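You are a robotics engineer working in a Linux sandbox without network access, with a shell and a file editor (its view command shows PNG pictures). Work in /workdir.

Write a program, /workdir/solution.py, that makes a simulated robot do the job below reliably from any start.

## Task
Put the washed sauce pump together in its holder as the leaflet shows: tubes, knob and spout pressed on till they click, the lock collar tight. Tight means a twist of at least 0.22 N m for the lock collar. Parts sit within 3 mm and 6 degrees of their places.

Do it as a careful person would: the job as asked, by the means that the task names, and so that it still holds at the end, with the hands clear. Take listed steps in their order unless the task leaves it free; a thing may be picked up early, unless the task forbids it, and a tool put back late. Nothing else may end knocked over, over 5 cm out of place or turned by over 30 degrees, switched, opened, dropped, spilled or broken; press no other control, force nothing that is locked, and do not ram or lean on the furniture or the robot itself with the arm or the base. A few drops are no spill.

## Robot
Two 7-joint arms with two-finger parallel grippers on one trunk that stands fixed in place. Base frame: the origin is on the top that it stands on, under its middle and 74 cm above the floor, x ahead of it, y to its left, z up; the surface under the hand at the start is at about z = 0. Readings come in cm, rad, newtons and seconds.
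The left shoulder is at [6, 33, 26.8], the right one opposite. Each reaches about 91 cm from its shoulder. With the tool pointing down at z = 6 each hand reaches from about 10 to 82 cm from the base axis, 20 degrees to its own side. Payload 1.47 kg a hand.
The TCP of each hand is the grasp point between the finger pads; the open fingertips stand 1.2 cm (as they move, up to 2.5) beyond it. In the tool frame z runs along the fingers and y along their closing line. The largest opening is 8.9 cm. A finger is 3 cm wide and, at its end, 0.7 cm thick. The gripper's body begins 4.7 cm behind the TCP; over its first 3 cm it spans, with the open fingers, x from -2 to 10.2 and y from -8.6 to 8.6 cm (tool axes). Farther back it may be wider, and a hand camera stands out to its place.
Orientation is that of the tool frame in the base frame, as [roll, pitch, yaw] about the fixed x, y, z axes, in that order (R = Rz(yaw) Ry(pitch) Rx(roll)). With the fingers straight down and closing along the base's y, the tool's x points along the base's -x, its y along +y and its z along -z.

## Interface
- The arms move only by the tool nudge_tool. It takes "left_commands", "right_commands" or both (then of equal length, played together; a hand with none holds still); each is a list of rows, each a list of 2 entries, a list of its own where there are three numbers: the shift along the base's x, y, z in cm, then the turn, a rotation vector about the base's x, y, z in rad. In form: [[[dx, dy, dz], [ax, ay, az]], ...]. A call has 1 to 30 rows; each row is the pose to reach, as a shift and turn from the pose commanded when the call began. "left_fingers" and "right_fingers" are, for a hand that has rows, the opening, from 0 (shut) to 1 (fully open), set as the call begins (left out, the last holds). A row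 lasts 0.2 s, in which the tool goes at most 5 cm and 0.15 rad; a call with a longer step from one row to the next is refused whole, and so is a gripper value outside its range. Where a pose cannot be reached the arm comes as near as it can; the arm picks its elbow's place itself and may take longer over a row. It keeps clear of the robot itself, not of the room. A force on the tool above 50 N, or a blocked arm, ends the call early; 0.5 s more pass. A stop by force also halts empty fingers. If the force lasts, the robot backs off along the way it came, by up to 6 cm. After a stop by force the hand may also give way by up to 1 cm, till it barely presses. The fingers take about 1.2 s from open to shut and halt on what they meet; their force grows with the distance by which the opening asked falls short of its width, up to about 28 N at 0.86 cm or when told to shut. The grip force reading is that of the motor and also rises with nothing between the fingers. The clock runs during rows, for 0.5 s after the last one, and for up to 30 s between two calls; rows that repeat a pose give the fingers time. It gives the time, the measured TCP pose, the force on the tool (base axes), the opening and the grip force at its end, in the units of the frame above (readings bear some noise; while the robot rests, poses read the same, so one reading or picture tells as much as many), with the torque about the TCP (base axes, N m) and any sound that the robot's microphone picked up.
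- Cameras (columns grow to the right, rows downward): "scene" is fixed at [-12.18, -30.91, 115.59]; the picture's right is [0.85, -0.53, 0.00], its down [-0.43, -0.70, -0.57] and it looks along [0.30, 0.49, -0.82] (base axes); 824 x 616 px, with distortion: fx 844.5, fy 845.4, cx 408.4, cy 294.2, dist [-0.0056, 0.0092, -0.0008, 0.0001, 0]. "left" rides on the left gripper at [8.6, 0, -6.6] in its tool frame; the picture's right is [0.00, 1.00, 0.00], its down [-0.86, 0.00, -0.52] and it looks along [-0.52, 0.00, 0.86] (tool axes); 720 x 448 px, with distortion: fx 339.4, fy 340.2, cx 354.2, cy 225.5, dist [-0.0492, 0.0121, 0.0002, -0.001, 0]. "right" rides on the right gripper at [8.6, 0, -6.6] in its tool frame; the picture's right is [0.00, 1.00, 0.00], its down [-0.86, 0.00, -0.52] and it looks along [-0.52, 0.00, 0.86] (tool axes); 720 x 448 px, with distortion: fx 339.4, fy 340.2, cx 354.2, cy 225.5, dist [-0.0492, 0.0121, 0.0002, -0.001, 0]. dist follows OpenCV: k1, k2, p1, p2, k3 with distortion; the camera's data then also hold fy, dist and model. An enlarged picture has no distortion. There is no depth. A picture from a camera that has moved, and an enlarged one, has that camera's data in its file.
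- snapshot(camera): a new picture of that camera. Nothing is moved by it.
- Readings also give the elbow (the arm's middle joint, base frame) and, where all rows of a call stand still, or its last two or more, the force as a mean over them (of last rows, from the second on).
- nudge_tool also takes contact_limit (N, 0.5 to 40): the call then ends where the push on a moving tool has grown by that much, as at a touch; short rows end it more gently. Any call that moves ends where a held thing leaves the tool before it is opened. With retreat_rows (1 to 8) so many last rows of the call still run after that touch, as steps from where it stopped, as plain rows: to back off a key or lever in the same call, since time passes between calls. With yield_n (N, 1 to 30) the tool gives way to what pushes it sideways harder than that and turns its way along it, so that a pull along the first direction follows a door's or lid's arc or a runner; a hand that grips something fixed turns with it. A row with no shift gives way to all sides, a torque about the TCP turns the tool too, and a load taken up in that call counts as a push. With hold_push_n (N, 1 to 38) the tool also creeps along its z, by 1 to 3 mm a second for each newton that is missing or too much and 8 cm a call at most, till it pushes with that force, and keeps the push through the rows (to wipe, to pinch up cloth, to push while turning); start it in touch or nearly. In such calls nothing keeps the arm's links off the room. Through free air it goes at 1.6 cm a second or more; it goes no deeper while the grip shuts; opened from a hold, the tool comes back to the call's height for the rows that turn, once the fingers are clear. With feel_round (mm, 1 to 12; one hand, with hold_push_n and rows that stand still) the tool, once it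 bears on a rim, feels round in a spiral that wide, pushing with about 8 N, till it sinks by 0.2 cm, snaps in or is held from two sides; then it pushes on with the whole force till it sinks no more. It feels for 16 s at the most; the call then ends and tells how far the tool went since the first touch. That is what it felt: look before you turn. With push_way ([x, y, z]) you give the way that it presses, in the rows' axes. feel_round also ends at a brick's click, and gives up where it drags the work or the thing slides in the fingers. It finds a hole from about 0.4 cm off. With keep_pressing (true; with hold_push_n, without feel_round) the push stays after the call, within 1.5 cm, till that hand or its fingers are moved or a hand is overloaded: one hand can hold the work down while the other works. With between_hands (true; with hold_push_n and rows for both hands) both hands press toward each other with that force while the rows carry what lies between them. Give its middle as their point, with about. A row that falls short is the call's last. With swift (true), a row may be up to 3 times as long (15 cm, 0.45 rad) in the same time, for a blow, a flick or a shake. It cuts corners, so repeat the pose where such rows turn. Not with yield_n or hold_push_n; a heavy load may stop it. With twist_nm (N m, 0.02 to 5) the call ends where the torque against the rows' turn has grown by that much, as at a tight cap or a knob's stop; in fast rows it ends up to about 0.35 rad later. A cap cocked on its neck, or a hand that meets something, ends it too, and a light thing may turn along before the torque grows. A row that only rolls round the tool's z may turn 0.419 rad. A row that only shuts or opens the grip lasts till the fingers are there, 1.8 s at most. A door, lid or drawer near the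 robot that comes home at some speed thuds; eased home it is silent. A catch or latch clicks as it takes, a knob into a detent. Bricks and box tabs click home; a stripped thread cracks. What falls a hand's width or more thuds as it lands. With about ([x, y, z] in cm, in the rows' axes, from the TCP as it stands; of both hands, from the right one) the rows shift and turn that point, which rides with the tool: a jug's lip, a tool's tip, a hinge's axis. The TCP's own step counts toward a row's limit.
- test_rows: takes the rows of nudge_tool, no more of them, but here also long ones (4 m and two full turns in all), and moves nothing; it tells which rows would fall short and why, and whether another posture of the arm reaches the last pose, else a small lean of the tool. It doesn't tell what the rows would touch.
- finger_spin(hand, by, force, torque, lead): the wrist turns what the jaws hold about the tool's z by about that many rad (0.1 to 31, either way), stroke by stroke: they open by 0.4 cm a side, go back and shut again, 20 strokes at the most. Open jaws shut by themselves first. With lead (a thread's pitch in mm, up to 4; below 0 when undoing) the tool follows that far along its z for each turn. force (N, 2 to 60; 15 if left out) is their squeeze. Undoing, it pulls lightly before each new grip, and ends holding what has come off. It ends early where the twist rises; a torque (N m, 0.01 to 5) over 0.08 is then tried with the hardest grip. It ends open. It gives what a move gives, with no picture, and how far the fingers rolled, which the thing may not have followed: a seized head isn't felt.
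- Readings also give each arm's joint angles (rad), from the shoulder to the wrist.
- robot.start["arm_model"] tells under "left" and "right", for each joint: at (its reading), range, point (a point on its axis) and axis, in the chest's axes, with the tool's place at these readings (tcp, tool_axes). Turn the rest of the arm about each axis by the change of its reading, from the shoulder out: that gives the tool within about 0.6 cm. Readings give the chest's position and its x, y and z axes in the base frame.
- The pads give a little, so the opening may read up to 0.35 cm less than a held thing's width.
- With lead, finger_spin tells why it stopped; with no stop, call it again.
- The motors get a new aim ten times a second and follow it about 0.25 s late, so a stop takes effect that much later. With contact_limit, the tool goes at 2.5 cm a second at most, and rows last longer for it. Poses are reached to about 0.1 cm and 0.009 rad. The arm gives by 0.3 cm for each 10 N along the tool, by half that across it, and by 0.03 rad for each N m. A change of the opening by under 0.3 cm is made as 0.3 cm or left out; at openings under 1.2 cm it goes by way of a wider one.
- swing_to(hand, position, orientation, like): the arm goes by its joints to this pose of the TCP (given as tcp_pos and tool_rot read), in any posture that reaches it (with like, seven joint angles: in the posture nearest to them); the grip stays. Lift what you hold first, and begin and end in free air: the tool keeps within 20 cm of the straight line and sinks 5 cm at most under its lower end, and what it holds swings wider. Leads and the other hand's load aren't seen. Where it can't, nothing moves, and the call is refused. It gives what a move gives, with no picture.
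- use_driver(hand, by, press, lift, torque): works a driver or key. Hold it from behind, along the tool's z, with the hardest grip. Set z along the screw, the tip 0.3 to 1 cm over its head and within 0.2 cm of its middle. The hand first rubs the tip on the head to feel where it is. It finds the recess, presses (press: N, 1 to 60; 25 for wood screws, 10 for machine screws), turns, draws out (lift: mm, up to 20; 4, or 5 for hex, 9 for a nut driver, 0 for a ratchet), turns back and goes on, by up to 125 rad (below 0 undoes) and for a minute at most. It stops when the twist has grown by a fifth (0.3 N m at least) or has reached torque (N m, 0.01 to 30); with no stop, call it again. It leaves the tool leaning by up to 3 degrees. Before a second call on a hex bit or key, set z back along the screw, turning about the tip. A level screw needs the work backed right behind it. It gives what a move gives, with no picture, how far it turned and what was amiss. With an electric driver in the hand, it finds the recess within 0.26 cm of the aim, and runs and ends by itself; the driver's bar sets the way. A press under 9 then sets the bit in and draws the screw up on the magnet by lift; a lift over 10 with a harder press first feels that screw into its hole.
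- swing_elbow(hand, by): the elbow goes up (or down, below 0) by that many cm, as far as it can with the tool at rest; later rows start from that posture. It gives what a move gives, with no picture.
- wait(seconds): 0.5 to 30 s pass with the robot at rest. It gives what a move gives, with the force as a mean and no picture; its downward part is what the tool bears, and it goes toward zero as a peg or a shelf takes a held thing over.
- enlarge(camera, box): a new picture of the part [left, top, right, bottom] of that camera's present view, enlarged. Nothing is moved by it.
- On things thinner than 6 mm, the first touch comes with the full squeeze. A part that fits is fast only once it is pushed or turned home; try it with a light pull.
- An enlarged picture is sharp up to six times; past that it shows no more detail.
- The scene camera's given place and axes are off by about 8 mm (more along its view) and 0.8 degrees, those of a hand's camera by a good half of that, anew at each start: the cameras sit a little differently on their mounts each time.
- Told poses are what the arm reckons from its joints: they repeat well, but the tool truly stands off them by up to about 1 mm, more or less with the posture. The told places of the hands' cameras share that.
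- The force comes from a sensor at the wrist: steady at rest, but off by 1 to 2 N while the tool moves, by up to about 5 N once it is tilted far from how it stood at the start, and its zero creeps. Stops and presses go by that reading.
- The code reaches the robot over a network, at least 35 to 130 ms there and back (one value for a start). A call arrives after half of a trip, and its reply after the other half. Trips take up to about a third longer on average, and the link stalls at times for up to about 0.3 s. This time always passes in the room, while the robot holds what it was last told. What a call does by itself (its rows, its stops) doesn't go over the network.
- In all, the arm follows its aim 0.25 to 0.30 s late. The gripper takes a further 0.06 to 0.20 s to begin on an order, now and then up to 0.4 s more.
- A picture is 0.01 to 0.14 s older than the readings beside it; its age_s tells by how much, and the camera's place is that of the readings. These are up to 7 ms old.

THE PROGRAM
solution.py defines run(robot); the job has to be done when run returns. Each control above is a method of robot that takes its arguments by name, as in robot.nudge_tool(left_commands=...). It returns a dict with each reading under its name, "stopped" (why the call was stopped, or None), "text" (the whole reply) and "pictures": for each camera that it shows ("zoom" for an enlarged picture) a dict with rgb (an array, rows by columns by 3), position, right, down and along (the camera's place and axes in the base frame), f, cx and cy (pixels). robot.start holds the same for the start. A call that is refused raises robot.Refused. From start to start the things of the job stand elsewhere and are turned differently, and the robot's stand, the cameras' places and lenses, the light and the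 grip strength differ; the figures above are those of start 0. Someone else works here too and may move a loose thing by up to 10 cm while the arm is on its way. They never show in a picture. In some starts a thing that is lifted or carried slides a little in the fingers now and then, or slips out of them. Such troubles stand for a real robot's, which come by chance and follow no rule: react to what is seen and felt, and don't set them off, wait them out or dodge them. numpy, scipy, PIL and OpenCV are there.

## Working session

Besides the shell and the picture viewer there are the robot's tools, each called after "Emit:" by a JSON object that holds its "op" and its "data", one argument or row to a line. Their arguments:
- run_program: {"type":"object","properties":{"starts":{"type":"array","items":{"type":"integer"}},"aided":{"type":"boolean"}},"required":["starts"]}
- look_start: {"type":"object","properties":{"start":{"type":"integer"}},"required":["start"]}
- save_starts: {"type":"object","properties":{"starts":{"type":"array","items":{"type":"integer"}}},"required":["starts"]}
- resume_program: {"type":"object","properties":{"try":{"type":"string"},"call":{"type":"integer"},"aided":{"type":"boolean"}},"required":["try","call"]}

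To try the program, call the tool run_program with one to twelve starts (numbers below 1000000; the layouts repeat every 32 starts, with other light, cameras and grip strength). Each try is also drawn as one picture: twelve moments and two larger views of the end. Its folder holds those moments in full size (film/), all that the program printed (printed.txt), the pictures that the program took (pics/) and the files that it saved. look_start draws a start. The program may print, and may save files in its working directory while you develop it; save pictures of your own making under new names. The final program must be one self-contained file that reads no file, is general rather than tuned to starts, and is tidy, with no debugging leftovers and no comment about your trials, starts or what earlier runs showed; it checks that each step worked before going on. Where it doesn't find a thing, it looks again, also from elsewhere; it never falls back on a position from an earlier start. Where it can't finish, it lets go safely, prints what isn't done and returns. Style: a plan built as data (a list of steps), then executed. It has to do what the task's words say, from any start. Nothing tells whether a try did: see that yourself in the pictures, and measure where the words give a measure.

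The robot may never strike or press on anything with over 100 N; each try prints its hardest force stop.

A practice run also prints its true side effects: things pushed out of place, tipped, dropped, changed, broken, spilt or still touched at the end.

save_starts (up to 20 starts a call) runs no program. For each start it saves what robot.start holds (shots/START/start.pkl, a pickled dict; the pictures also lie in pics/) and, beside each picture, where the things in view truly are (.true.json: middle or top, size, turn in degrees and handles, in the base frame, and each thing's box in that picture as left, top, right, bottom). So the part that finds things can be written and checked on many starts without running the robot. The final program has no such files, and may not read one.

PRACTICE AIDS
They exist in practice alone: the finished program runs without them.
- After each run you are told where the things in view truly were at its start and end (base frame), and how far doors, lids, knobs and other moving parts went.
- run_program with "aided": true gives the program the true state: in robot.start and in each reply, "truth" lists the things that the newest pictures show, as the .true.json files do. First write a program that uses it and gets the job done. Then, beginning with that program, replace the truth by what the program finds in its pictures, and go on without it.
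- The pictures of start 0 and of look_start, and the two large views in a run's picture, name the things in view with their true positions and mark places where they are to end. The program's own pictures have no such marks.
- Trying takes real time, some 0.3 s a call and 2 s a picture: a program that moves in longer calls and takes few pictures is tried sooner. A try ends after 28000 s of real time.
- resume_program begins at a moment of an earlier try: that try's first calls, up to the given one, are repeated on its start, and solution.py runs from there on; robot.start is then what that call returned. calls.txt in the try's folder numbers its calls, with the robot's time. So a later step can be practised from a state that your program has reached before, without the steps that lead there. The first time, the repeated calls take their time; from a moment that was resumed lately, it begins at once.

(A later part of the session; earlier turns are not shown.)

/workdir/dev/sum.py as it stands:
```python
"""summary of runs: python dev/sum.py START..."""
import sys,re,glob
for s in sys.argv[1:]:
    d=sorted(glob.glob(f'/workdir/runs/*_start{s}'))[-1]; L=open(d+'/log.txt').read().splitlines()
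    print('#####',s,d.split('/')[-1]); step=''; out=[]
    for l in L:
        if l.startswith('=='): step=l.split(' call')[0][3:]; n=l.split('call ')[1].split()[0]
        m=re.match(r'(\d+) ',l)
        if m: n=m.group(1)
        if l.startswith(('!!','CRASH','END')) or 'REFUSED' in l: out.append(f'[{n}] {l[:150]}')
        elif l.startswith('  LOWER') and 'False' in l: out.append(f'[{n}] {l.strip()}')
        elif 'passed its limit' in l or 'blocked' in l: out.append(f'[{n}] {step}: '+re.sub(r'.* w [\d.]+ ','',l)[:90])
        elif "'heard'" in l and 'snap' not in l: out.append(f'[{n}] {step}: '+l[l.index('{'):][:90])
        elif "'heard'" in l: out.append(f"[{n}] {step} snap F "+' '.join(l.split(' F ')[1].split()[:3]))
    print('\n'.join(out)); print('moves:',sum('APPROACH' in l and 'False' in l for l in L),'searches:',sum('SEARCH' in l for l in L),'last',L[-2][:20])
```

Emit:
{"op": "run_program", "data": {
  "starts": [192,193,194,195,196,197,198,199,200,201],
  "aided": true
}}

```text
start 192: the program ran to its end; ended at 922 s after 626 calls; force stops 1, the hardest at 50 N; side effects: none; picture: runs/031_start192/film.png
truly, at the start (base frame, cm): valve ball middle [22.4, 33.7, 0.7], turned 94.0 degrees; valve ball middle [42.6, 39.8, 0.7], turned 24.0 degrees; return spring middle [45.6, 34.1, 2.3], turned 35.0 degrees; plunger middle [33.8, 58.1, 5.8], turned 161.0 degrees; pump cover middle [28.1, 3.6, 0.4], turned -93.0 degrees; portion ring middle [9.1, 11.2, 0.6], turned 72.0 degrees; portion ring middle [22.5, 17.2, 0.6], turned -104.0 degrees; outlet tube middle [44.5, 47.5, 6.8], turned -90.0 degrees; lock collar middle [43.2, 18.9, 0.9], turned -96.0 degrees; red knob middle [28.8, 15.5, 1.5], turned -171.0 degrees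; swivel spout middle [45.6, 3.6, 1.6], turned 8.0 degrees; valve foot middle [30.0, 31.5, 2.3], turned -90.0 degrees; sauce pump leaflet middle [61.4, 31.5, 13.3], turned -90.0 degrees; brass rinse nozzle middle [40.0, -11.5, 1.8], turned -90.0 degrees; grey wash jet middle [35.0, -11.5, 1.8], turned -90.0 degrees; grey wash jet middle [45.0, -11.5, 1.8], turned -90.0 degrees
truly, at the end (base frame, cm): plunger middle [30.1, 33.4, 13.6], turned -14.0 degrees; pump cover middle [30.1, 31.4, 10.9], turned -92.0 degrees; portion ring middle [30.1, 33.4, 14.8], turned 60.0 degrees; portion ring middle [30.1, 33.4, 13.6], turned -164.0 degrees; pump barrel middle [30.1, 33.5, 7.6], turned 30.0 degrees; outlet tube middle [30.0, 28.4, 8.6], turned 14.0 degrees; lock collar middle [30.1, 33.5, 12.2], turned 79.0 degrees; red knob middle [30.1, 33.4, 18.9], turned 115.0 degrees; swivel spout middle [30.0, 25.7, 14.8], turned -89.0 degrees; valve foot middle [30.0, 31.4, 2.3], turned -91.0 degrees; sauce pump leaflet middle [61.4, 31.5, 13.3], turned -90.0 degrees
the pump is put together

start 193: the program ran to its end; ended at 1173 s after 747 calls; force stops 0; side effects: none; picture: runs/031_start193/film.png
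truly, at the start (base frame, cm): valve ball middle [26.5, 51.9, 1.7], turned -127.0 degrees; valve ball middle [43.0, 57.6, 1.5], turned -3.0 degrees; return spring middle [10.7, 60.1, 2.3], turned 20.0 degrees; plunger middle [16.1, 57.9, 5.0], turned -7.0 degrees; pump cover middle [17.8, 39.8, 0.4], turned -177.0 degrees; portion ring middle [25.1, 19.2, 0.6], turned 45.0 degrees; portion ring middle [19.3, 18.3, 0.6], turned -164.0 degrees; pump barrel middle [27.0, 62.1, 2.8], turned 116.0 degrees; outlet tube middle [44.5, 52.5, 6.8], turned -90.0 degrees; lock collar middle [32.8, 4.0, 0.9], turned 71.0 degrees; red knob middle [32.6, 22.9, 1.5], turned 160.0 degrees; swivel spout middle [46.1, 42.6, 1.6], turned 127.0 degrees; grey wash jet middle [45.0, -6.5, 1.8], turned -90.0 degrees; brass rinse nozzle middle [40.0, -6.5, 1.8], turned -90.0 degrees; brass rinse nozzle middle [45.0, -11.5, 1.8], turned -90.0 degrees; grey wash jet middle [35.0, -6.5, 1.8], turned -90.0 degrees
truly, at the end (base frame, cm): plunger middle [30.1, 38.5, 13.6], turned 54.0 degrees; pump cover middle [30.0, 36.5, 10.9], turned -91.0 degrees; portion ring middle [30.0, 38.5, 14.8], turned -141.0 degrees; portion ring middle [30.0, 38.5, 13.6], turned 107.0 degrees; pump barrel middle [30.0, 38.5, 7.6], turned -61.0 degrees; outlet tube middle [30.0, 33.4, 8.6], turned 90.0 degrees; lock collar middle [30.0, 38.5, 12.2], turned -115.0 degrees; red knob middle [30.1, 38.5, 18.9], turned -169.0 degrees; swivel spout middle [30.0, 30.7, 14.8], turned -90.0 degrees; valve foot middle [30.0, 36.4, 2.3], turned -91.0 degrees; sauce pump leaflet middle [61.4, 36.5, 13.3], turned -90.0 degrees
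lay ready (ring 1): the ring left the fingers
press on (barrel): the barrel left the fingers
the pump is put together

start 194: the program ran to its end; ended at 1061 s after 678 calls; force stops 0; side effects: none; picture: runs/031_start194/film.png
truly, at the start (base frame, cm): valve ball middle [40.6, 40.1, 0.7], turned -103.0 degrees; valve ball middle [33.4, 36.7, 0.7], turned 96.0 degrees; return spring middle [33.3, 11.1, 2.3], turned 109.0 degrees; plunger middle [26.7, -14.3, 5.0], turned -43.0 degrees; pump cover middle [41.9, 8.2, 1.4], turned 90.0 degrees; portion ring middle [30.6, -4.3, 0.6], turned 156.0 degrees; portion ring middle [40.7, -4.0, 0.6], turned 95.0 degrees; pump barrel middle [20.4, 31.8, 2.8], turned 92.0 degrees; outlet tube middle [39.5, 22.5, 6.8], turned -90.0 degrees; lock collar middle [14.4, 12.8, 0.9], turned 95.0 degrees; red knob middle [22.9, -5.1, 1.5], turned 126.0 degrees; swivel spout middle [14.7, -14.6, 1.6], turned -26.0 degrees; sauce pump leaflet middle [56.4, 6.5, 13.3], turned -90.0 degrees; valve foot middle [25.0, 6.5, 2.3], turned -90.0 degrees; grey wash jet middle [40.0, -36.5, 1.8], turned -90.0 degrees; brass rinse nozzle middle [35.0, -36.5, 1.8], turned -90.0 degrees
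truly, at the end (base frame, cm): plunger middle [25.2, 8.5, 13.6], turned -43.0 degrees; pump cover middle [25.1, 6.5, 10.9], turned -92.0 degrees; portion ring middle [25.2, 8.5, 13.6], turned -169.0 degrees; portion ring middle [25.2, 8.5, 14.8], turned 158.0 degrees; pump barrel middle [25.1, 8.5, 7.6], turned -76.0 degrees; outlet tube middle [25.1, 3.5, 8.6], turned 105.0 degrees; lock collar middle [25.1, 8.5, 12.2], turned -98.0 degrees; red knob middle [25.2, 8.5, 18.9], turned -51.0 degrees; swivel spout middle [25.0, 0.7, 14.8], turned -91.0 degrees; valve foot middle [25.1, 6.5, 2.3], turned -90.0 degrees; sauce pump leaflet middle [56.4, 6.5, 13.3], turned -90.0 degrees; wide wash arm middle [18.5, -65.5, 1.2], turned -90.0 degrees
the pump is put together

start 195: the program ran to its end; ended at 1156 s after 759 calls; force stops 0; side effects: none; picture: runs/031_start195/film.png
truly, at the start (base frame, cm): valve ball middle [54.9, 57.9, 0.7], turned -142.0 degrees; valve ball middle [30.6, 57.4, 1.5], turned -40.0 degrees; return spring middle [29.4, 18.8, 2.3], turned 61.0 degrees; pump cover middle [40.2, 35.4, 1.6], turned 125.0 degrees; portion ring middle [9.9, 11.4, 0.6], turned -38.0 degrees; portion ring middle [15.9, 10.0, 0.6], turned -88.0 degrees; pump barrel middle [42.4, 59.4, 2.5], turned 41.0 degrees; outlet tube middle [44.5, 47.5, 6.8], turned -90.0 degrees; lock collar middle [20.2, 34.2, 0.9], turned -137.0 degrees; red knob middle [34.0, 10.6, 1.5], turned 125.0 degrees; swivel spout middle [25.3, 11.7, 1.6], turned 15.0 degrees; sauce pump leaflet middle [60.7, 31.0, 13.3], turned -89.0 degrees; grey wash jet middle [45.0, -11.5, 1.8], turned -90.0 degrees; brass rinse nozzle middle [40.0, -11.5, 1.8], turned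 -90.0 degrees; grey wash jet middle [35.0, -11.5, 1.8], turned -90.0 degrees; brass rinse nozzle middle [45.0, -16.5, 1.8], turned -90.0 degrees
truly, at the end (base frame, cm): plunger middle [30.1, 33.5, 13.6], turned -155.0 degrees; pump cover middle [30.0, 31.5, 10.9], turned -91.0 degrees; portion ring middle [30.0, 33.6, 14.8], turned -15.0 degrees; portion ring middle [30.1, 33.6, 13.6], turned -73.0 degrees; pump barrel middle [30.1, 33.5, 7.6], turned 90.0 degrees; outlet tube middle [30.0, 28.5, 8.6], turned 14.0 degrees; lock collar middle [30.1, 33.5, 12.2], turned 157.0 degrees; red knob middle [30.1, 33.5, 18.9], turned 35.0 degrees; swivel spout middle [30.0, 25.7, 14.8], turned -90.0 degrees; valve foot middle [30.0, 31.5, 2.3], turned -91.0 degrees; sauce pump leaflet middle [60.7, 31.0, 13.3], turned -89.0 degrees
slide on (plunger): it is not seen on its place
the pump is put together

start 196: the program ran to its end; ended at 1205 s after 832 calls; force stops 1, the hardest at 50 N; side effects: none; picture: runs/031_start196/film.png
truly, at the start (base frame, cm): valve ball middle [32.7, 57.0, 1.5], turned 154.0 degrees; valve ball middle [20.2, 15.6, 0.7], turned 179.0 degrees; return spring middle [16.8, 56.0, 2.3], turned -2.0 degrees; plunger middle [37.0, 56.0, 5.8], turned 14.0 degrees; pump cover middle [42.0, 33.4, 1.5], turned 132.0 degrees; portion ring middle [43.8, 45.7, 0.6], turned 12.0 degrees; portion ring middle [20.5, 37.3, 0.6], turned 112.0 degrees; pump barrel middle [22.1, 67.7, 2.1], turned 21.0 degrees; outlet tube middle [44.5, 52.5, 6.8], turned -90.0 degrees; lock collar middle [43.4, 13.6, 0.9], turned 63.0 degrees; red knob middle [14.5, 40.4, 1.5], turned 77.0 degrees; swivel spout middle [9.9, 22.6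, 1.6], turned 49.0 degrees; grey wash jet middle [45.0, -6.5, 1.8], turned -90.0 degrees; brass rinse nozzle middle [40.0, -6.5, 1.8], turned -90.0 degrees; brass rinse nozzle middle [45.0, -11.5, 1.8], turned -90.0 degrees; grey wash jet middle [35.0, -6.5, 1.8], turned -90.0 degrees
truly, at the end (base frame, cm): plunger middle [30.0, 38.4, 13.6], turned -162.0 degrees; pump cover middle [30.0, 36.4, 10.9], turned -92.0 degrees; portion ring middle [30.0, 38.4, 14.8], turned -73.0 degrees; portion ring middle [30.0, 38.4, 13.6], turned -96.0 degrees; pump barrel middle [30.0, 38.4, 7.6], turned 8.0 degrees; outlet tube middle [30.0, 33.4, 8.6], turned -3.0 degrees; lock collar middle [30.0, 38.5, 12.2], turned -89.0 degrees; red knob middle [30.0, 38.4, 18.9], turned 125.0 degrees; swivel spout middle [30.0, 30.7, 14.8], turned -89.0 degrees; valve foot middle [30.0, 36.4, 2.3], turned -90.0 degrees; sauce pump leaflet middle [60.1, 36.3, 13.3], turned -90.0 degrees
slide on (ring 2): the ring left the fingers
the pump is put together

start 197: the program ran to its end; ended at 452 s after 397 calls; force stops 0; side effects: none; picture: runs/031_start197/film.png
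truly, at the start (base frame, cm): valve ball middle [57.5, 28.6, 0.7], turned 130.0 degrees; return spring middle [36.7, 10.1, 1.2], turned -177.0 degrees; plunger middle [32.2, 19.2, 5.8], turned -123.0 degrees; pump cover middle [46.4, 6.3, 1.6], turned -104.0 degrees; portion ring middle [13.3, -27.3, 0.6], turned -15.0 degrees; portion ring middle [45.8, -11.6, 0.6], turned 9.0 degrees; pump barrel middle [16.1, 22.9, 2.1], turned -153.0 degrees; outlet tube middle [44.5, 17.5, 6.8], turned -90.0 degrees; lock collar middle [14.0, -9.9, 0.9], turned -128.0 degrees; red knob middle [25.6, -13.5, 1.5], turned -171.0 degrees; swivel spout middle [36.4, -18.7, 1.6], turned -124.0 degrees; valve foot middle [30.0, 1.5, 2.3], turned -90.0 degrees; sauce pump leaflet middle [61.4, 1.5, 13.3], turned -90.0 degrees; grey wash jet middle [35.0, -41.5, 1.8], turned -90.0 degrees; brass rinse nozzle middle [40.0, -41.5, 1.8], turned -90.0 degrees; grey wash jet middle [45.0, -41.5, 1.8], turned -90.0 degrees
truly, at the end (base frame, cm): valve ball middle [30.0, 3.5, 3.3], turned -18.0 degrees; valve ball middle [29.9, -1.4, 3.3], turned -133.0 degrees; return spring middle [40.7, 9.7, 2.3], turned 22.0 degrees; plunger middle [32.2, 19.2, 5.8], turned -123.0 degrees; pump cover middle [36.8, 36.4, 0.4], turned 173.0 degrees; portion ring middle [13.2, -27.2, 0.6], turned -15.0 degrees; portion ring middle [45.8, -11.6, 0.6], turned 9.0 degrees; pump barrel middle [17.0, 2.0, 5.0], turned -87.0 degrees; outlet tube middle [44.5, 17.5, 6.8], turned -90.0 degrees; lock collar middle [14.0, -9.9, 0.9], turned -128.0 degrees; red knob middle [25.6, -13.5, 1.5], turned -171.0 degrees; swivel spout middle [36.4, -18.7, 1.6], turned -124.0 degrees; blue drive jet middle [25.0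, -41.5, 1.8], turned -90.0 degrees; brass rinse nozzle middle [30.0, -41.5, 1.8], turned -90.0 degrees; brass rinse nozzle middle [25.0, -46.5, 1.8], turned -90.0 degrees; grey wash jet middle [30.0, -46.5, 1.8], turned -90.0 degrees
lay ready (ring 2): no free place was found for the ring
lay ready (ring 2): no free place was found for the ring
lay ready (ring 2): no free place was found for the ring
lay ready (ring 2): no free place was found for the ring
lay ready (ring 2): no free place was found for the ring
lay ready (ring 2): no free place was found for the ring
lay ready (ring 2): no free place was found for the ring
lay ready (ring 2): no free place was found for the ring
withdraw: no free place was found for the ring
not done: lay ready (ring 2), lay ready (knob), lay ready (spout), press on (barrel), press on (tube), drop in (spring), slide on (plunger), slide on (cover), screw on (collar), slide on (ring 1), slide on (ring 2), press on (knob), press on (spout), swivel (spout)

start 198: the program ran to its end; ended at 1052 s after 669 calls; force stops 0; side effects: none; picture: runs/031_start198/film.png
truly, at the start (base frame, cm): valve ball middle [46.2, 40.3, 0.7], turned 52.0 degrees; valve ball middle [17.7, 41.8, 0.7], turned 119.0 degrees; return spring middle [16.0, 61.0, 2.3], turned 33.0 degrees; plunger middle [17.1, 34.8, 5.0], turned 72.0 degrees; pump cover middle [42.1, 22.4, 1.1], turned -148.0 degrees; portion ring middle [26.0, 9.2, 0.6], turned -93.0 degrees; portion ring middle [36.1, 33.9, 0.6], turned 104.0 degrees; pump barrel middle [33.2, 53.7, 2.9], turned -89.0 degrees; outlet tube middle [44.5, 47.5, 6.8], turned -90.0 degrees; lock collar middle [30.8, 16.8, 0.9], turned 64.0 degrees; red knob middle [22.0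, 15.6, 1.5], turned 36.0 degrees; swivel spout middle [40.4, 11.0, 1.6], turned 123.0 degrees; grey wash jet middle [45.0, -11.5, 1.8], turned -90.0 degrees; brass rinse nozzle middle [40.0, -11.5, 1.8], turned -90.0 degrees; grey wash jet middle [35.0, -11.5, 1.8], turned -90.0 degrees; brass rinse nozzle middle [45.0, -16.5, 1.8], turned -90.0 degrees
truly, at the end (base frame, cm): plunger middle [30.1, 33.4, 13.6], turned 144.0 degrees; pump cover middle [30.0, 31.5, 10.9], turned -91.0 degrees; portion ring middle [30.1, 33.5, 13.6], turned -110.0 degrees; portion ring middle [30.1, 33.5, 14.8], turned -80.0 degrees; pump barrel middle [30.0, 33.5, 7.6], turned 150.0 degrees; outlet tube middle [30.0, 28.4, 8.6], turned 14.0 degrees; lock collar middle [30.1, 33.5, 12.2], turned 25.0 degrees; red knob middle [30.1, 33.4, 18.9], turned 20.0 degrees; swivel spout middle [30.0, 25.7, 14.8], turned -90.0 degrees; valve foot middle [30.0, 31.4, 2.3], turned -91.0 degrees; sauce pump leaflet middle [61.5, 33.1, 13.3], turned -91.0 degrees
the pump is put together

start 199: the program ran to its end; ended at 1059 s after 720 calls; force stops 1, the hardest at 50 N; side effects: none; picture: runs/031_start199/film.png
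truly, at the start (base frame, cm): valve ball middle [24.6, 21.0, 1.5], turned 113.0 degrees; valve ball middle [40.1, 11.4, 0.7], turned 51.0 degrees; return spring middle [46.2, 34.4, 2.3], turned -142.0 degrees; plunger middle [14.2, 8.8, 5.0], turned -80.0 degrees; pump cover middle [41.4, -1.9, 1.5], turned 153.0 degrees; portion ring middle [31.0, -32.8, 0.6], turned 39.0 degrees; portion ring middle [16.0, 1.8, 0.6], turned -78.0 degrees; pump barrel middle [40.3, 26.2, 2.8], turned 101.0 degrees; outlet tube middle [44.5, 17.5, 6.8], turned -90.0 degrees; lock collar middle [25.1, -9.7, 0.9], turned 100.0 degrees; red knob middle [35.2, -13.7, 1.5], turned -34.0 degrees; swivel spout middle [44.1, -22.3, 1.6], turned -88.0 degrees; sauce pump leaflet middle [61.4, 1.5, 13.3], turned -90.0 degrees; valve foot middle [30.0, 1.5, 2.3], turned -90.0 degrees; grey wash jet middle [45.0, -41.5, 1.8], turned -90.0 degrees; brass rinse nozzle middle [40.0, -41.5, 1.8], turned -90.0 degrees
truly, at the end (base frame, cm): plunger middle [29.9, 3.4, 13.6], turned -155.0 degrees; pump cover middle [29.9, 1.5, 10.9], turned -90.0 degrees; portion ring middle [29.9, 3.4, 14.8], turned 42.0 degrees; portion ring middle [29.9, 3.4, 13.6], turned -125.0 degrees; pump barrel middle [30.0, 3.5, 7.6], turned -167.0 degrees; outlet tube middle [29.9, -1.5, 8.6], turned -166.0 degrees; lock collar middle [29.9, 3.5, 12.2], turned -141.0 degrees; red knob middle [29.9, 3.4, 18.9], turned -33.0 degrees; swivel spout middle [30.0, -4.3, 14.8], turned -89.0 degrees; valve foot middle [30.0, 1.5, 2.3], turned -91.0 degrees; sauce pump leaflet middle [61.4, 1.5, 13.3], turned -90.0 degrees; wide wash arm middle [23.5, -70.5, 1.2], turned -90.0 degrees
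lay ready (barrel): the barrel is not where it was
slide on (cover): the cover left the fingers
the pump is put together

start 200: the program ran to its end; ended at 610 s after 458 calls; force stops 0; side effects: none; picture: runs/031_start200/film.png
truly, at the start (base frame, cm): valve ball middle [22.7, 24.6, 0.7], turned -62.0 degrees; valve ball middle [17.4, 42.8, 0.7], turned 144.0 degrees; return spring middle [51.8, 61.9, 2.3], turned -7.0 degrees; plunger middle [30.7, 47.7, 5.8], turned 117.0 degrees; pump cover middle [36.6, 19.1, 1.4], turned -9.0 degrees; portion ring middle [38.3, 20.7, 0.6], turned -166.0 degrees; portion ring middle [20.0, 31.2, 0.6], turned 18.0 degrees; pump barrel middle [39.0, 55.9, 2.9], turned -78.0 degrees; outlet tube middle [44.5, 47.5, 6.8], turned -90.0 degrees; lock collar middle [18.6, 18.3, 0.9], turned 155.0 degrees; red knob middle [23.6, 2.6, 1.5], turned 108.0 degrees; swivel spout middle [32.0, 2.2, 1.6], turned 3.0 degrees; valve foot middle [30.0, 31.5, 2.3], turned -90.0 degrees; sauce pump leaflet middle [58.8, 30.0, 13.3], turned -92.0 degrees; brass rinse nozzle middle [40.0, -11.5, 1.8], turned -90.0 degrees; grey wash jet middle [35.0, -11.5, 1.8], turned -90.0 degrees
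truly, at the end (base frame, cm): valve ball middle [30.1, 28.4, 3.3], turned -133.0 degrees; valve ball middle [30.1, 33.5, 3.3], turned -56.0 degrees; return spring middle [51.8, 61.9, 2.3], turned -7.0 degrees; plunger middle [30.7, 47.7, 5.8], turned 117.0 degrees; pump cover middle [34.9, 12.4, 0.4], turned 155.0 degrees; portion ring middle [38.3, 20.8, 0.6], turned -166.0 degrees; portion ring middle [12.2, 27.5, 0.6], turned 129.0 degrees; pump barrel middle [13.9, 59.7, 5.0], turned 145.0 degrees; outlet tube middle [44.5, 47.5, 6.8], turned -90.0 degrees; lock collar middle [16.5, 10.5, 0.9], turned 157.0 degrees; red knob middle [23.6, 2.6, 1.5], turned 108.0 degrees; swivel spout middle [32.0, 2.2, 1.6], turned 3.0 degrees; valve foot middle [30.0, 31.5, 2.3], turned -90.0 degrees; sauce pump leaflet middle [58.8, 30.0, 13.3], turned -92.0 degrees; grey wash jet middle [35.0, -11.5, 1.8], turned -90.0 degrees; brass rinse nozzle middle [30.0, -11.5, 1.8], turned -90.0 degrees
lay ready (ring 1): the ring left the fingers
lay ready (ring 1): no grasp was found for the ring
lay ready (ring 1): no grasp was found for the ring
lay ready (ring 1): no grasp was found for the ring
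lay ready (ring 1): no grasp was found for the ring
lay ready (ring 1): no grasp was found for the ring
lay ready (ring 1): no grasp was found for the ring
lay ready (ring 1): no grasp was found for the ring
not done: lay ready (ring 1), lay ready (ring 2), lay ready (knob), lay ready (spout), press on (barrel), press on (tube), drop in (spring), slide on (plunger), slide on (cover), screw on (collar), slide on (ring 1), slide on (ring 2), press on (knob), press on (spout), swivel (spout)

start 201: the program ran to its end; ended at 1033 s after 689 calls; force stops 1, the hardest at 50 N; side effects: none; picture: runs/031_start201/film.png
truly, at the start (base frame, cm): valve ball middle [45.8, 38.9, 0.7], turned -43.0 degrees; valve ball middle [18.5, 28.5, 0.7], turned -21.0 degrees; plunger middle [38.4, 38.2, 5.0], turned -173.0 degrees; pump cover middle [40.9, 27.2, 1.6], turned -43.0 degrees; portion ring middle [38.8, 17.1, 0.6], turned 35.0 degrees; portion ring middle [23.5, 25.6, 0.6], turned 155.0 degrees; pump barrel middle [22.0, 35.3, 2.0], turned -131.0 degrees; outlet tube middle [44.5, 47.5, 6.8], turned -90.0 degrees; lock collar middle [10.2, 14.1, 0.9], turned 101.0 degrees; red knob middle [27.6, 12.5, 1.5], turned 29.0 degrees; swivel spout middle [32.6, 3.2, 1.6], turned -57.0 degrees; sauce pump leaflet middle [61.4, 31.5, 13.3], turned -90.0 degrees; brass rinse nozzle middle [40.0, -11.5, 1.8], turned -90.0 degrees; grey wash jet middle [35.0, -11.5, 1.8], turned -90.0 degrees; grey wash jet middle [45.0, -11.5, 1.8], turned -90.0 degrees; brass rinse nozzle middle [30.0, -11.5, 1.8], turned -90.0 degrees
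truly, at the end (base frame, cm): plunger middle [30.1, 33.5, 13.6], turned 6.0 degrees; pump cover middle [30.0, 31.5, 10.9], turned -92.0 degrees; portion ring middle [30.1, 33.5, 13.6], turned -146.0 degrees; portion ring middle [30.1, 33.5, 14.8], turned -172.0 degrees; pump barrel middle [30.1, 33.5, 7.6], turned 58.0 degrees; outlet tube middle [30.0, 28.5, 8.6], turned -167.0 degrees; lock collar middle [30.1, 33.5, 12.2], turned 46.0 degrees; red knob middle [30.1, 33.5, 18.9], turned 30.0 degrees; swivel spout middle [30.0, 25.7, 14.8], turned -90.0 degrees; valve foot middle [30.0, 31.5, 2.3], turned -91.0 degrees; sauce pump leaflet middle [61.4, 31.5, 13.3], turned -90.0 degrees
the pump is put together
```

```bash
cd /workdir && python dev/sum.py 197 200 195 193 | cut -c1-170; d=runs/031_start197; awk '/== lay_ready ring 2/{f=1} f{print; n++} n>50{exit}' $d/log.txt | cut -c1-220
```

```text
##### 197 031_start197
[241] !! lay ready (ring 2): no free place was found for the ring
[260] !! lay ready (ring 2): no free place was found for the ring
[278] !! lay ready (ring 2): no free place was found for the ring
[298] !! lay ready (ring 2): no free place was found for the ring
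[318] !! lay ready (ring 2): no free place was found for the ring
[336] !! lay ready (ring 2): no free place was found for the ring
[354] !! lay ready (ring 2): no free place was found for the ring
[375] !! lay ready (ring 2): no free place was found for the ring
[393] !! withdraw: no free place was found for the ring
[397] !! not done: lay ready (ring 2), lay ready (knob), lay ready (spout), press on (barrel), press on (tube), drop in (spring), slide on (plunger), slide 
[397] END cpu 71
moves: 6 searches: 11 last !! not done: lay rea
##### 200 031_start200
[201] !! lay ready (ring 1): the ring left the fingers
[299] !! lay ready (ring 1): no grasp was found for the ring
[334] !! lay ready (ring 1): no grasp was found for the ring
[357] !! lay ready (ring 1): no grasp was found for the ring
[385] !! lay ready (ring 1): no grasp was found for the ring
[411] !! lay ready (ring 1): no grasp was found for the ring
[438] !! lay ready (ring 1): no grasp was found for the ring
[457] !! lay ready (ring 1): no grasp was found for the ring
[458] !! not done: lay ready (ring 1), lay ready (ring 2), lay ready (knob), lay ready (spout), press on (barrel), press on (tube), drop in (spring), slide 
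[458] END cpu 84
moves: 11 searches: 12 last !! not done: lay rea
##### 195 031_start195
[244] press_on barrel snap F -0.3 -0.9 20.5
[283] press_on tube snap F 1.1 -3.7 18.0
[325] slide_on plunger: {'heard': 'thud'}
[335] !! slide on (plunger): it is not seen on its place
[691] press_on knob snap F -1.4 0.6 25.5
[750] press_on spout snap F -2.3 0.9 17.9
[759] !! the pump is put together
[759] END cpu 70
moves: 5 searches: 12 last !! the pump is put t
##### 193 031_start193
[182] !! lay ready (ring 1): the ring left the fingers
[277] !! press on (barrel): the barrel left the fingers
[389] press_on barrel snap F 1.4 -0.4 13.3
[421] press_on tube snap F -2.8 -0.8 15.6
[695] press_on knob snap F -0.8 -0.1 18.2
[738] press_on spout snap F 2.6 0.1 25.8
[747] !! the pump is put together
[747] END cpu 76
moves: 5 searches: 13 last !! the pump is put t
== lay_ready ring 2 call 182 cpu 49
  APPROACH ring False None
183 t287 nul 2  p 41.35 4.24 14.51 r -3.137 -1.007 1.686 F 0.0 0.1 0.0 M -0.02 0.0 0.0 w 4.0  
184 t288 nul 1 fingers=0.63 p 41.36 4.25 14.5 r -3.137 -1.009 1.686 F 0.0 0.1 0.0 M -0.02 -0.01 0.0 w 5.59  
186 t296 nul 30  p 18.0 -18.65 17.36 r -3.116 0.019 -1.208 F -0.1 0.1 -0.1 M -0.02 -0.01 0.0 w 5.59  
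187 t297 nul 2  p 16.91 -19.15 17.44 r 3.14 0.004 -1.307 F 0.3 0.1 0.0 M -0.02 0.05 0.0 w 5.59  
  APPROACH barrel False w 3.6 open 5.6 tilt 0
189 enlarge camera=left box=[218, 118, 486, 284]
  fit barrel q 0.62 moved [-0.11  0.04 -0.13] [ 0.2  0.2 -0. ] at [ 16.74 -19.15   4.82] lean 0.3 err [-0.26  0.05 -0.18] tilt 0
  fit barrel q 0.63 moved [-0.01 -0.01  0.  ] [0.  0.1 0.1] at [ 16.75 -19.23   4.96] lean 0.4 err [-0.25 -0.03 -0.04] tilt 0
  fit barrel q 0.62 moved [ 0.02 -0.02  0.  ] [-0.  -0.   0.1] at [ 16.77 -19.25   4.95] lean 0.0 err [-0.23 -0.05 -0.05] tilt 0
  shown barrel 0.55 sight 0.60 views 1
190 t300 nul 2 limit=4 p 16.8 -19.18 13.35 r 3.14 0.004 -1.307 F -0.2 0.2 0.0 M -0.03 -0.02 0.01 w 5.59  
191 t302 nul 7 limit=4 p 16.84 -19.2 10.9 r 3.14 0.004 -1.307 F 0.0 0.1 -0.1 M -0.02 0.0 0.0 w 5.59  
192 t304 nul 1 fingers=0.29 p 16.85 -19.22 10.92 r 3.14 0.004 -1.307 F 0.0 0.2 -0.1 M -0.04 -0.02 0.01 w 3.56  
193 t305 nul 2  p 16.78 -19.2 13.42 r 3.14 0.004 -1.307 F 0.1 0.1 -1.4 M -0.02 0.02 0.0 w 3.56  
195 t310 nul 19  p 17.01 2.04 12.43 r 3.138 0.004 2.835 F -0.1 -0.1 -1.4 M 0.0 -0.02 0.0 w 3.56  
197 enlarge camera=left box=[142, 148, 561, 409]
  fit barrel q 0.61 moved [ 0.01 -0.   -0.08] [-0.2  0.5  0.1] at [16.97  2.05  6.42] lean 0.5 err [-0.03  0.05 -0.08] tilt 1
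198 t312 nul 1  p 16.92 2.01 12.19 r 3.136 0.012 2.834 F 0.0 0.1 -1.2 M -0.03 0.0 0.0 w 3.56  
199 t315 nul 10 limit=2.5 p 16.96 2.02 10.91 r 3.136 0.012 2.834 F 0.3 0.2 -0.1 M -0.03 -0.05 0.0 w 3.56 row 9: touch 
200 t316 nul 1 fingers=0.58 p 16.87 2.06 10.92 r 3.136 0.012 2.834 F 0.1 0.2 0.0 M -0.04 0.02 0.01 w 5.2  
201 t318 nul 3  p 16.89 2.07 17.4 r 3.138 0.012 2.834 F 0.0 0.3 0.0 M -0.05 0.0 0.0 w 5.2  
203 enlarge camera=left box=[215, 117, 484, 285]
  fit barrel q 0.58 moved [-0.08  0.07 -0.08] [0.1 1.3 0. ] at [16.87  2.08  4.87] lean 1.3 err [-0.13  0.08 -0.13] tilt 0
  fit barrel q 0.57 moved [ 0.   -0.01 -0.  ] [-0.  -0.1 -0. ] at [16.82  2.09  4.99] lean 1.1 err [-0.18  0.09 -0.01] tilt 0
  fit barrel q 0.64 moved [-0.03  0.01  0.  ] [0.  0.  0.1] at [16.79  2.1   4.95] lean 0.0 err [-0.21  0.1  -0.05] tilt 0
  shown barrel 0.56 sight 0.60 views 1
204 t321 nul 1 fingers=0.52 p 16.89 2.05 17.4 r 3.136 0.012 2.834 F 0.0 0.3 -0.3 M -0.05 0.01 0.0 w 4.6  
205 test left left hand would fall short: row 14, 15, 16, 17, 18, 19, 20 (row 14: joint 7 at its end (1 is at the shoulder); short by 0.3 cm and 1.117 rad; no clear posture reaches the last pose from here)
207 t323 nul 6  p 16.85 2.01 30.09 r -3.142 -0.002 2.833 F 0.0 0.2 -0.2 M -0.04 0.01 0.0 w 4.6  
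208 t329 swl 0  p 12.01 -8.57 30.0 r 3.14 -0.003 0.787 F 0.0 0.3 -0.3 M -0.05 0.0 0.0 w 4.6  
209 test left left hand would fall short: row 13, 14 (row 13: the arm would meet the robot's body; short by 1.9 cm and 0.0 rad; no clear posture reaches the last pose from here)
210 test left left hand would fall short: row 14, 15, 16 (row 14: joint 7 at its end (1 is at the shoulder); short by 0.3 cm and 1.344 rad; another posture of the arm reaches the last pose)
212 t331 nul 3  p 11.99 -8.56 30.0 r 3.14 -0.003 0.786 F 0.0 0.1 -0.2 M -0.03 0.0 0.0 w 4.6  
213 t335 swl 0  p 13.56 -8.31 29.98 r -3.138 -0.002 -2.354 F -0.2 0.2 -0.2 M -0.04 -0.02 0.0 w 4.6  
215 t339 nul 13  p 16.47 -23.96 7.42 r 3.138 -1.049 -2.355 F 0.3 0.4 0.2 M -0.01 0.0 0.03 w 4.6  
  APPROACH ring False w 2.6 open 4.6 tilt 60
217 enlarge camera=left box=[262, 232, 442, 344]
  fit ring q 0.80 moved [ 0.03 -0.03 -0.18] [ 2.2 -1.7  0.1] at [ 13.09 -27.28   0.42] lean 2.8 err [-0.21  0.02 -0.18] tilt 0
  fit ring q 0.70 moved [0.02 0.02 0.  ] [ 0.5 -0.6 -0. ] at [ 13.16 -27.21   0.66] lean 3.5 err [-0.14  0.09  0.06] tilt 0
  fit ring q 0.75 moved [-0.03 -0.03  0.  ] [-0.  0. -0.] at [ 13.13 -27.24   0.6 ] lean 0.0 err [-0.17  0.06  0.  ] tilt 0
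  shown ring 0.71 sight 0.76 views 1
218 t343 nul 2 limit=4 p 14.01 -26.3 5.43 r 3.134 -1.047 -2.352 F 0.2 0.5 0.0 M -0.04 0.02 0.03 w 4.6  
219 t345 nul 7 limit=4 p 14.06 -26.39 2.92 r 3.136 -1.049 -2.351 F -0.1 0.4 0.0 M -0.03 -0.01 0.05 w 4.6  
220 t346 nul 1 fingers=0.18 p 14.05 -26.38 2.91 r 3.135 -1.049 -2.351 F -0.2 0.4 0.2 M -0.03 -0.02 0.07 w 2.6  
221 t347 nul 2  p 14.05 -26.38 2.91 r 3.135 -1.049 -2.351 F -0.1 0.3 0.1 M -0.03 0.0 0.05 w 2.6  {'left hand out of reach, approached as far as the arm can': "row 1 (row 1: the arm would meet the robot's body; short by 1
222 test left left hand would fall short: row 1, 2, 3, 4 (row 1: the arm would meet the robot's body; short by 1.0 cm and 0.0 rad; another posture of the arm reaches the last pose)
223 test left left hand would fall short: row 1, 2, 3, 4 (row 1: the arm would meet the robot's body; short by 1.1 cm and 0.0 rad; another posture of the arm reaches the last pose)
224 t349 nul 17  p 14.06 -26.39 3.0 r 3.136 -1.047 -2.351 F -0.1 0.4 -0.1 M -0.03 -0.01 0.05 w 2.6  {'left hand out of reach, approached as far as the arm can': "row 1 (row 1: the arm would meet the robot's body; short b
225 test left left hand would fall short: row 1, 2, 3, 4, 5, 6, 7 (row 1: the arm would meet the robot's body; short by 1.0 cm and 0.0 rad; another posture of the arm reaches the last pose)
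```

View /workdir/runs/031_start197/film.png

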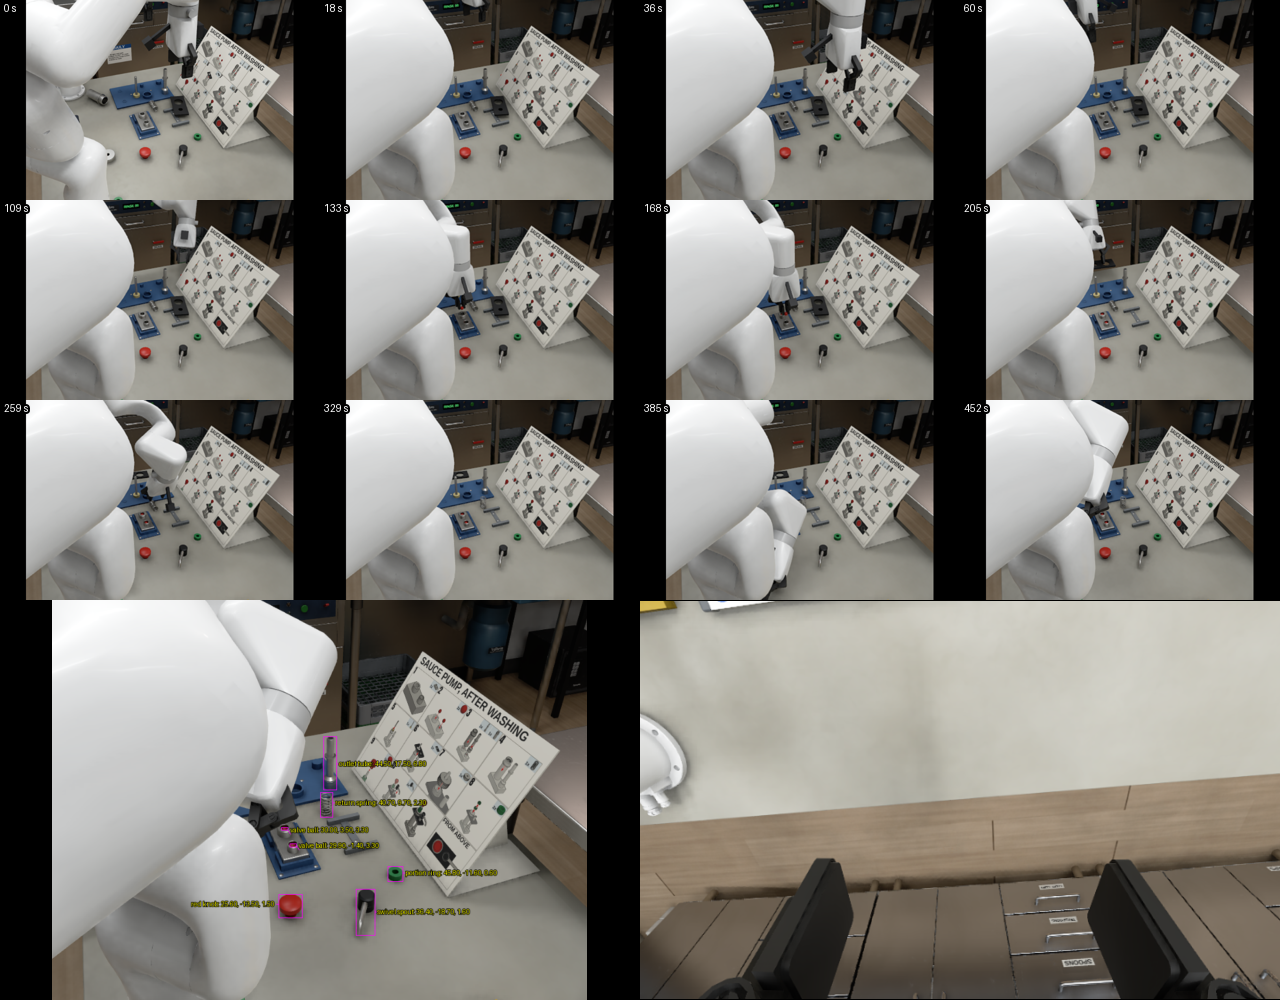

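```bash
cd /workdir && d=runs/031_start197; awk '$1>=221 && $1<=245 && $1 ~ /^[0-9]+$/' $d/log.txt | cut -c1-260; echo ...; tail -12 $d/log.txt | cut -c1-260; ls -d runs/*_start165 runs/*_start5 runs/*_start133; python dev/sum.py 165 | cut -c1-160
```

```text
221 t347 nul 2  p 14.05 -26.38 2.91 r 3.135 -1.049 -2.351 F -0.1 0.3 0.1 M -0.03 0.0 0.05 w 2.6  {'left hand out of reach, approached as far as the arm can': "row 1 (row 1: the arm would meet the robot's body; short by 1.3 cm and 0.0 rad)"}
222 test left left hand would fall short: row 1, 2, 3, 4 (row 1: the arm would meet the robot's body; short by 1.0 cm and 0.0 rad; another posture of the arm reaches the last pose)
223 test left left hand would fall short: row 1, 2, 3, 4 (row 1: the arm would meet the robot's body; short by 1.1 cm and 0.0 rad; another posture of the arm reaches the last pose)
224 t349 nul 17  p 14.06 -26.39 3.0 r 3.136 -1.047 -2.351 F -0.1 0.4 -0.1 M -0.03 -0.01 0.05 w 2.6  {'left hand out of reach, approached as far as the arm can': "row 1 (row 1: the arm would meet the robot's body; short by 1.6 cm and 0.0 rad)"}
225 test left left hand would fall short: row 1, 2, 3, 4, 5, 6, 7 (row 1: the arm would meet the robot's body; short by 1.0 cm and 0.0 rad; another posture of the arm reaches the last pose)
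226 test left left hand would fall short: row 1, 2, 3, 4, 5, 6 (row 1: the arm would meet the robot's body; short by 1.0 cm and 0.0 rad; another posture of the arm reaches the last pose)
227 t350 nul 17  p 14.06 -26.39 2.99 r 3.135 -1.047 -2.351 F 0.0 0.4 0.0 M -0.03 0.0 0.04 w 2.6  {'left hand out of reach, approached as far as the arm can': "row 1 (row 1: the arm would meet the robot's body; short by 1.7 cm and 0.0 rad)"}
228 test left left hand would fall short: row 1, 2, 3, 4, 5, 6 (row 1: the arm would meet the robot's body; short by 1.0 cm and 0.0 rad; another posture of the arm reaches the last pose)
229 t352 nul 17  p 14.06 -26.39 3.0 r 3.135 -1.047 -2.351 F 0.0 0.5 0.0 M -0.03 0.0 0.05 w 2.6  {'left hand out of reach, approached as far as the arm can': "row 1 (row 1: the arm would meet the robot's body; short by 1.7 cm and 0.0 rad)"}
230 test left left hand would fall short: row 1, 2, 3, 4, 5, 6 (row 1: the arm would meet the robot's body; short by 1.0 cm and 0.0 rad; another posture of the arm reaches the last pose)
231 t353 nul 17  p 14.06 -26.39 2.99 r 3.135 -1.047 -2.351 F 0.0 0.5 0.0 M -0.03 0.0 0.05 w 2.6  {'left hand out of reach, approached as far as the arm can': "row 1 (row 1: the arm would meet the robot's body; short by 1.7 cm and 0.0 rad)"}
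232 test left left hand would fall short: row 1, 2, 3, 4, 5, 6 (row 1: the arm would meet the robot's body; short by 1.0 cm and 0.0 rad; another posture of the arm reaches the last pose)
233 t354 nul 17  p 14.06 -26.39 3.0 r 3.135 -1.047 -2.351 F 0.0 0.5 0.0 M -0.03 -0.01 0.05 w 2.6  {'left hand out of reach, approached as far as the arm can': "row 1 (row 1: the arm would meet the robot's body; short by 1.7 cm and 0.0 rad)"}
234 test left left hand would fall short: row 1, 2 (row 1: the arm would meet the robot's body; short by 1.0 cm and 0.0 rad; another posture of the arm reaches the last pose)
235 test left left hand would fall short: row 1, 2, 3, 4, 5, 6 (row 1: the arm would meet the robot's body; short by 1.0 cm and 0.0 rad; another posture of the arm reaches the last pose)
236 t356 nul 17  p 14.06 -26.39 2.99 r 3.135 -1.047 -2.351 F -0.1 0.3 -0.1 M -0.03 -0.01 0.04 w 2.6  {'left hand out of reach, approached as far as the arm can': "row 1 (row 1: the arm would meet the robot's body; short by 1.7 cm and 0.0 rad)"}
237 test left left hand would fall short: row 1, 2, 3, 4, 5, 6 (row 1: the arm would meet the robot's body; short by 1.0 cm and 0.0 rad; another posture of the arm reaches the last pose)
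238 t357 nul 17  p 14.06 -26.39 2.99 r 3.135 -1.047 -2.351 F 0.1 0.4 0.1 M -0.02 0.0 0.04 w 2.6  {'left hand out of reach, approached as far as the arm can': "row 1 (row 1: the arm would meet the robot's body; short by 1.7 cm and 0.0 rad)"}
239 test left left hand would fall short: row 1, 2 (row 1: the arm would meet the robot's body; short by 1.0 cm and 0.0 rad; another posture of the arm reaches the last pose)
240 test left left hand would fall short: row 1, 2, 3, 4, 5, 6 (row 1: the arm would meet the robot's body; short by 1.0 cm and 0.0 rad; another posture of the arm reaches the last pose)
241 t358 nul 17  p 14.06 -26.39 2.99 r 3.135 -1.047 -2.351 F 0.0 0.5 0.0 M -0.03 0.0 0.05 w 2.6  {'left hand out of reach, approached as far as the arm can': "row 1 (row 1: the arm would meet the robot's body; short by 1.7 cm and 0.0 rad)"}
242 test left left hand would fall short: row 1, 2 (row 1: the arm would meet the robot's body; short by 1.0 cm and 0.0 rad; another posture of the arm reaches the last pose)
243 test left left hand would fall short: row 1, 2, 3, 4, 5, 6 (row 1: the arm would meet the robot's body; short by 1.0 cm and 0.0 rad; another posture of the arm reaches the last pose)
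244 t360 nul 17  p 14.06 -26.39 2.99 r 3.135 -1.047 -2.351 F 0.0 0.5 0.0 M -0.03 -0.01 0.06 w 2.6  {'left hand out of reach, approached as far as the arm can': "row 1 (row 1: the arm would meet the robot's body; short by 1.7 cm and 0.0 rad)"}
245 test left left hand would fall short: row 1, 2, 3, 4, 5, 6 (row 1: the arm would meet the robot's body; short by 1.0 cm and 0.0 rad; another posture of the arm reaches the last pose)
...
389 t443 nul 17  p 14.06 -26.39 2.99 r 3.135 -1.047 -2.351 F -0.1 0.3 0.1 M 0.0 -0.02 0.05 w 2.6  {'left hand out of reach, approached as far as the arm can': "row 1 (row 1: the arm would meet the robot's body; short by 1.7 cm and 0.0 rad)"}
390 test left left hand would fall short: row 1, 2, 3, 4, 5, 6 (row 1: the arm would meet the robot's body; short by 1.0 cm and 0.0 rad; another posture of the arm reaches the last pose)
391 t444 nul 17  p 14.06 -26.39 2.99 r 3.135 -1.047 -2.351 F 0.0 0.4 0.1 M -0.01 -0.02 0.04 w 2.6  {'left hand out of reach, approached as far as the arm can': "row 1 (row 1: the arm would meet the robot's body; short by 1.7 cm and 0.0 rad)"}
392 test left left hand would fall short: row 1, 2, 3, 4, 5, 6 (row 1: the arm would meet the robot's body; short by 1.0 cm and 0.0 rad; another posture of the arm reaches the last pose)
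393 t445 nul 17  p 14.06 -26.39 3.0 r 3.135 -1.047 -2.351 F -0.1 0.6 0.0 M -0.04 -0.01 0.07 w 2.6  {'left hand out of reach, approached as far as the arm can': "row 1 (row 1: the arm would meet the robot's body; short by 1.7 cm and 0.0 rad)"}
!! withdraw: no free place was found for the ring
394 t447 nul 2 limit=3 p 14.05 -26.42 2.91 r 3.136 -1.049 -2.352 F 0.1 0.6 0.8 M -0.04 0.0 0.06 w 2.6 row 2: touch 
395 t448 nul 1 fingers=0.47 p 14.09 -26.33 2.92 r 3.136 -1.049 -2.352 F 0.0 0.5 0.0 M -0.03 0.0 0.05 w 4.21  
396 t449 nul 1 fingers=0.56 p 14.09 -26.32 2.91 r 3.135 -1.049 -2.351 F 0.0 0.5 0.2 M -0.02 -0.02 0.05 w 4.99  
397 t452 nul 8  p 14.07 -26.3 29.98 r 3.138 -1.047 -2.353 F 0.2 0.6 -0.1 M -0.04 0.03 0.03 w 4.99  
!! not done: lay ready (ring 2), lay ready (knob), lay ready (spout), press on (barrel), press on (tube), drop in (spring), slide on (plunger), slide on (cover), screw on (collar), slide on (ring 1), slide on (ring 2), press on (knob), press on (spout), swivel
END cpu 71
runs/010_start5
runs/015_start133
runs/019_start165
##### 165 019_start165
[239] !! lay_ready cover: the cover could not be laid ready
[252] !! lay_ready barrel: no grasp was found for the ring
[264] !! lay_ready barrel: no grasp was found for the ring
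[276] !! lay_ready barrel: no grasp was found for the ring
[288] !! lay_ready barrel: no grasp was found for the ring
[300] !! lay_ready barrel: no grasp was found for the ring
[312] !! lay_ready barrel: no grasp was found for the ring
[324] !! lay_ready barrel: no grasp was found for the ring
[336] !! lay_ready barrel: no grasp was found for the ring
[338] !! not done: barrel, tube, spring, plunger, cover, collar, ring 1, ring 2, knob, spout
[338] END cpu 261
moves: 86 searches: 11 last !! not done: barrel,
```

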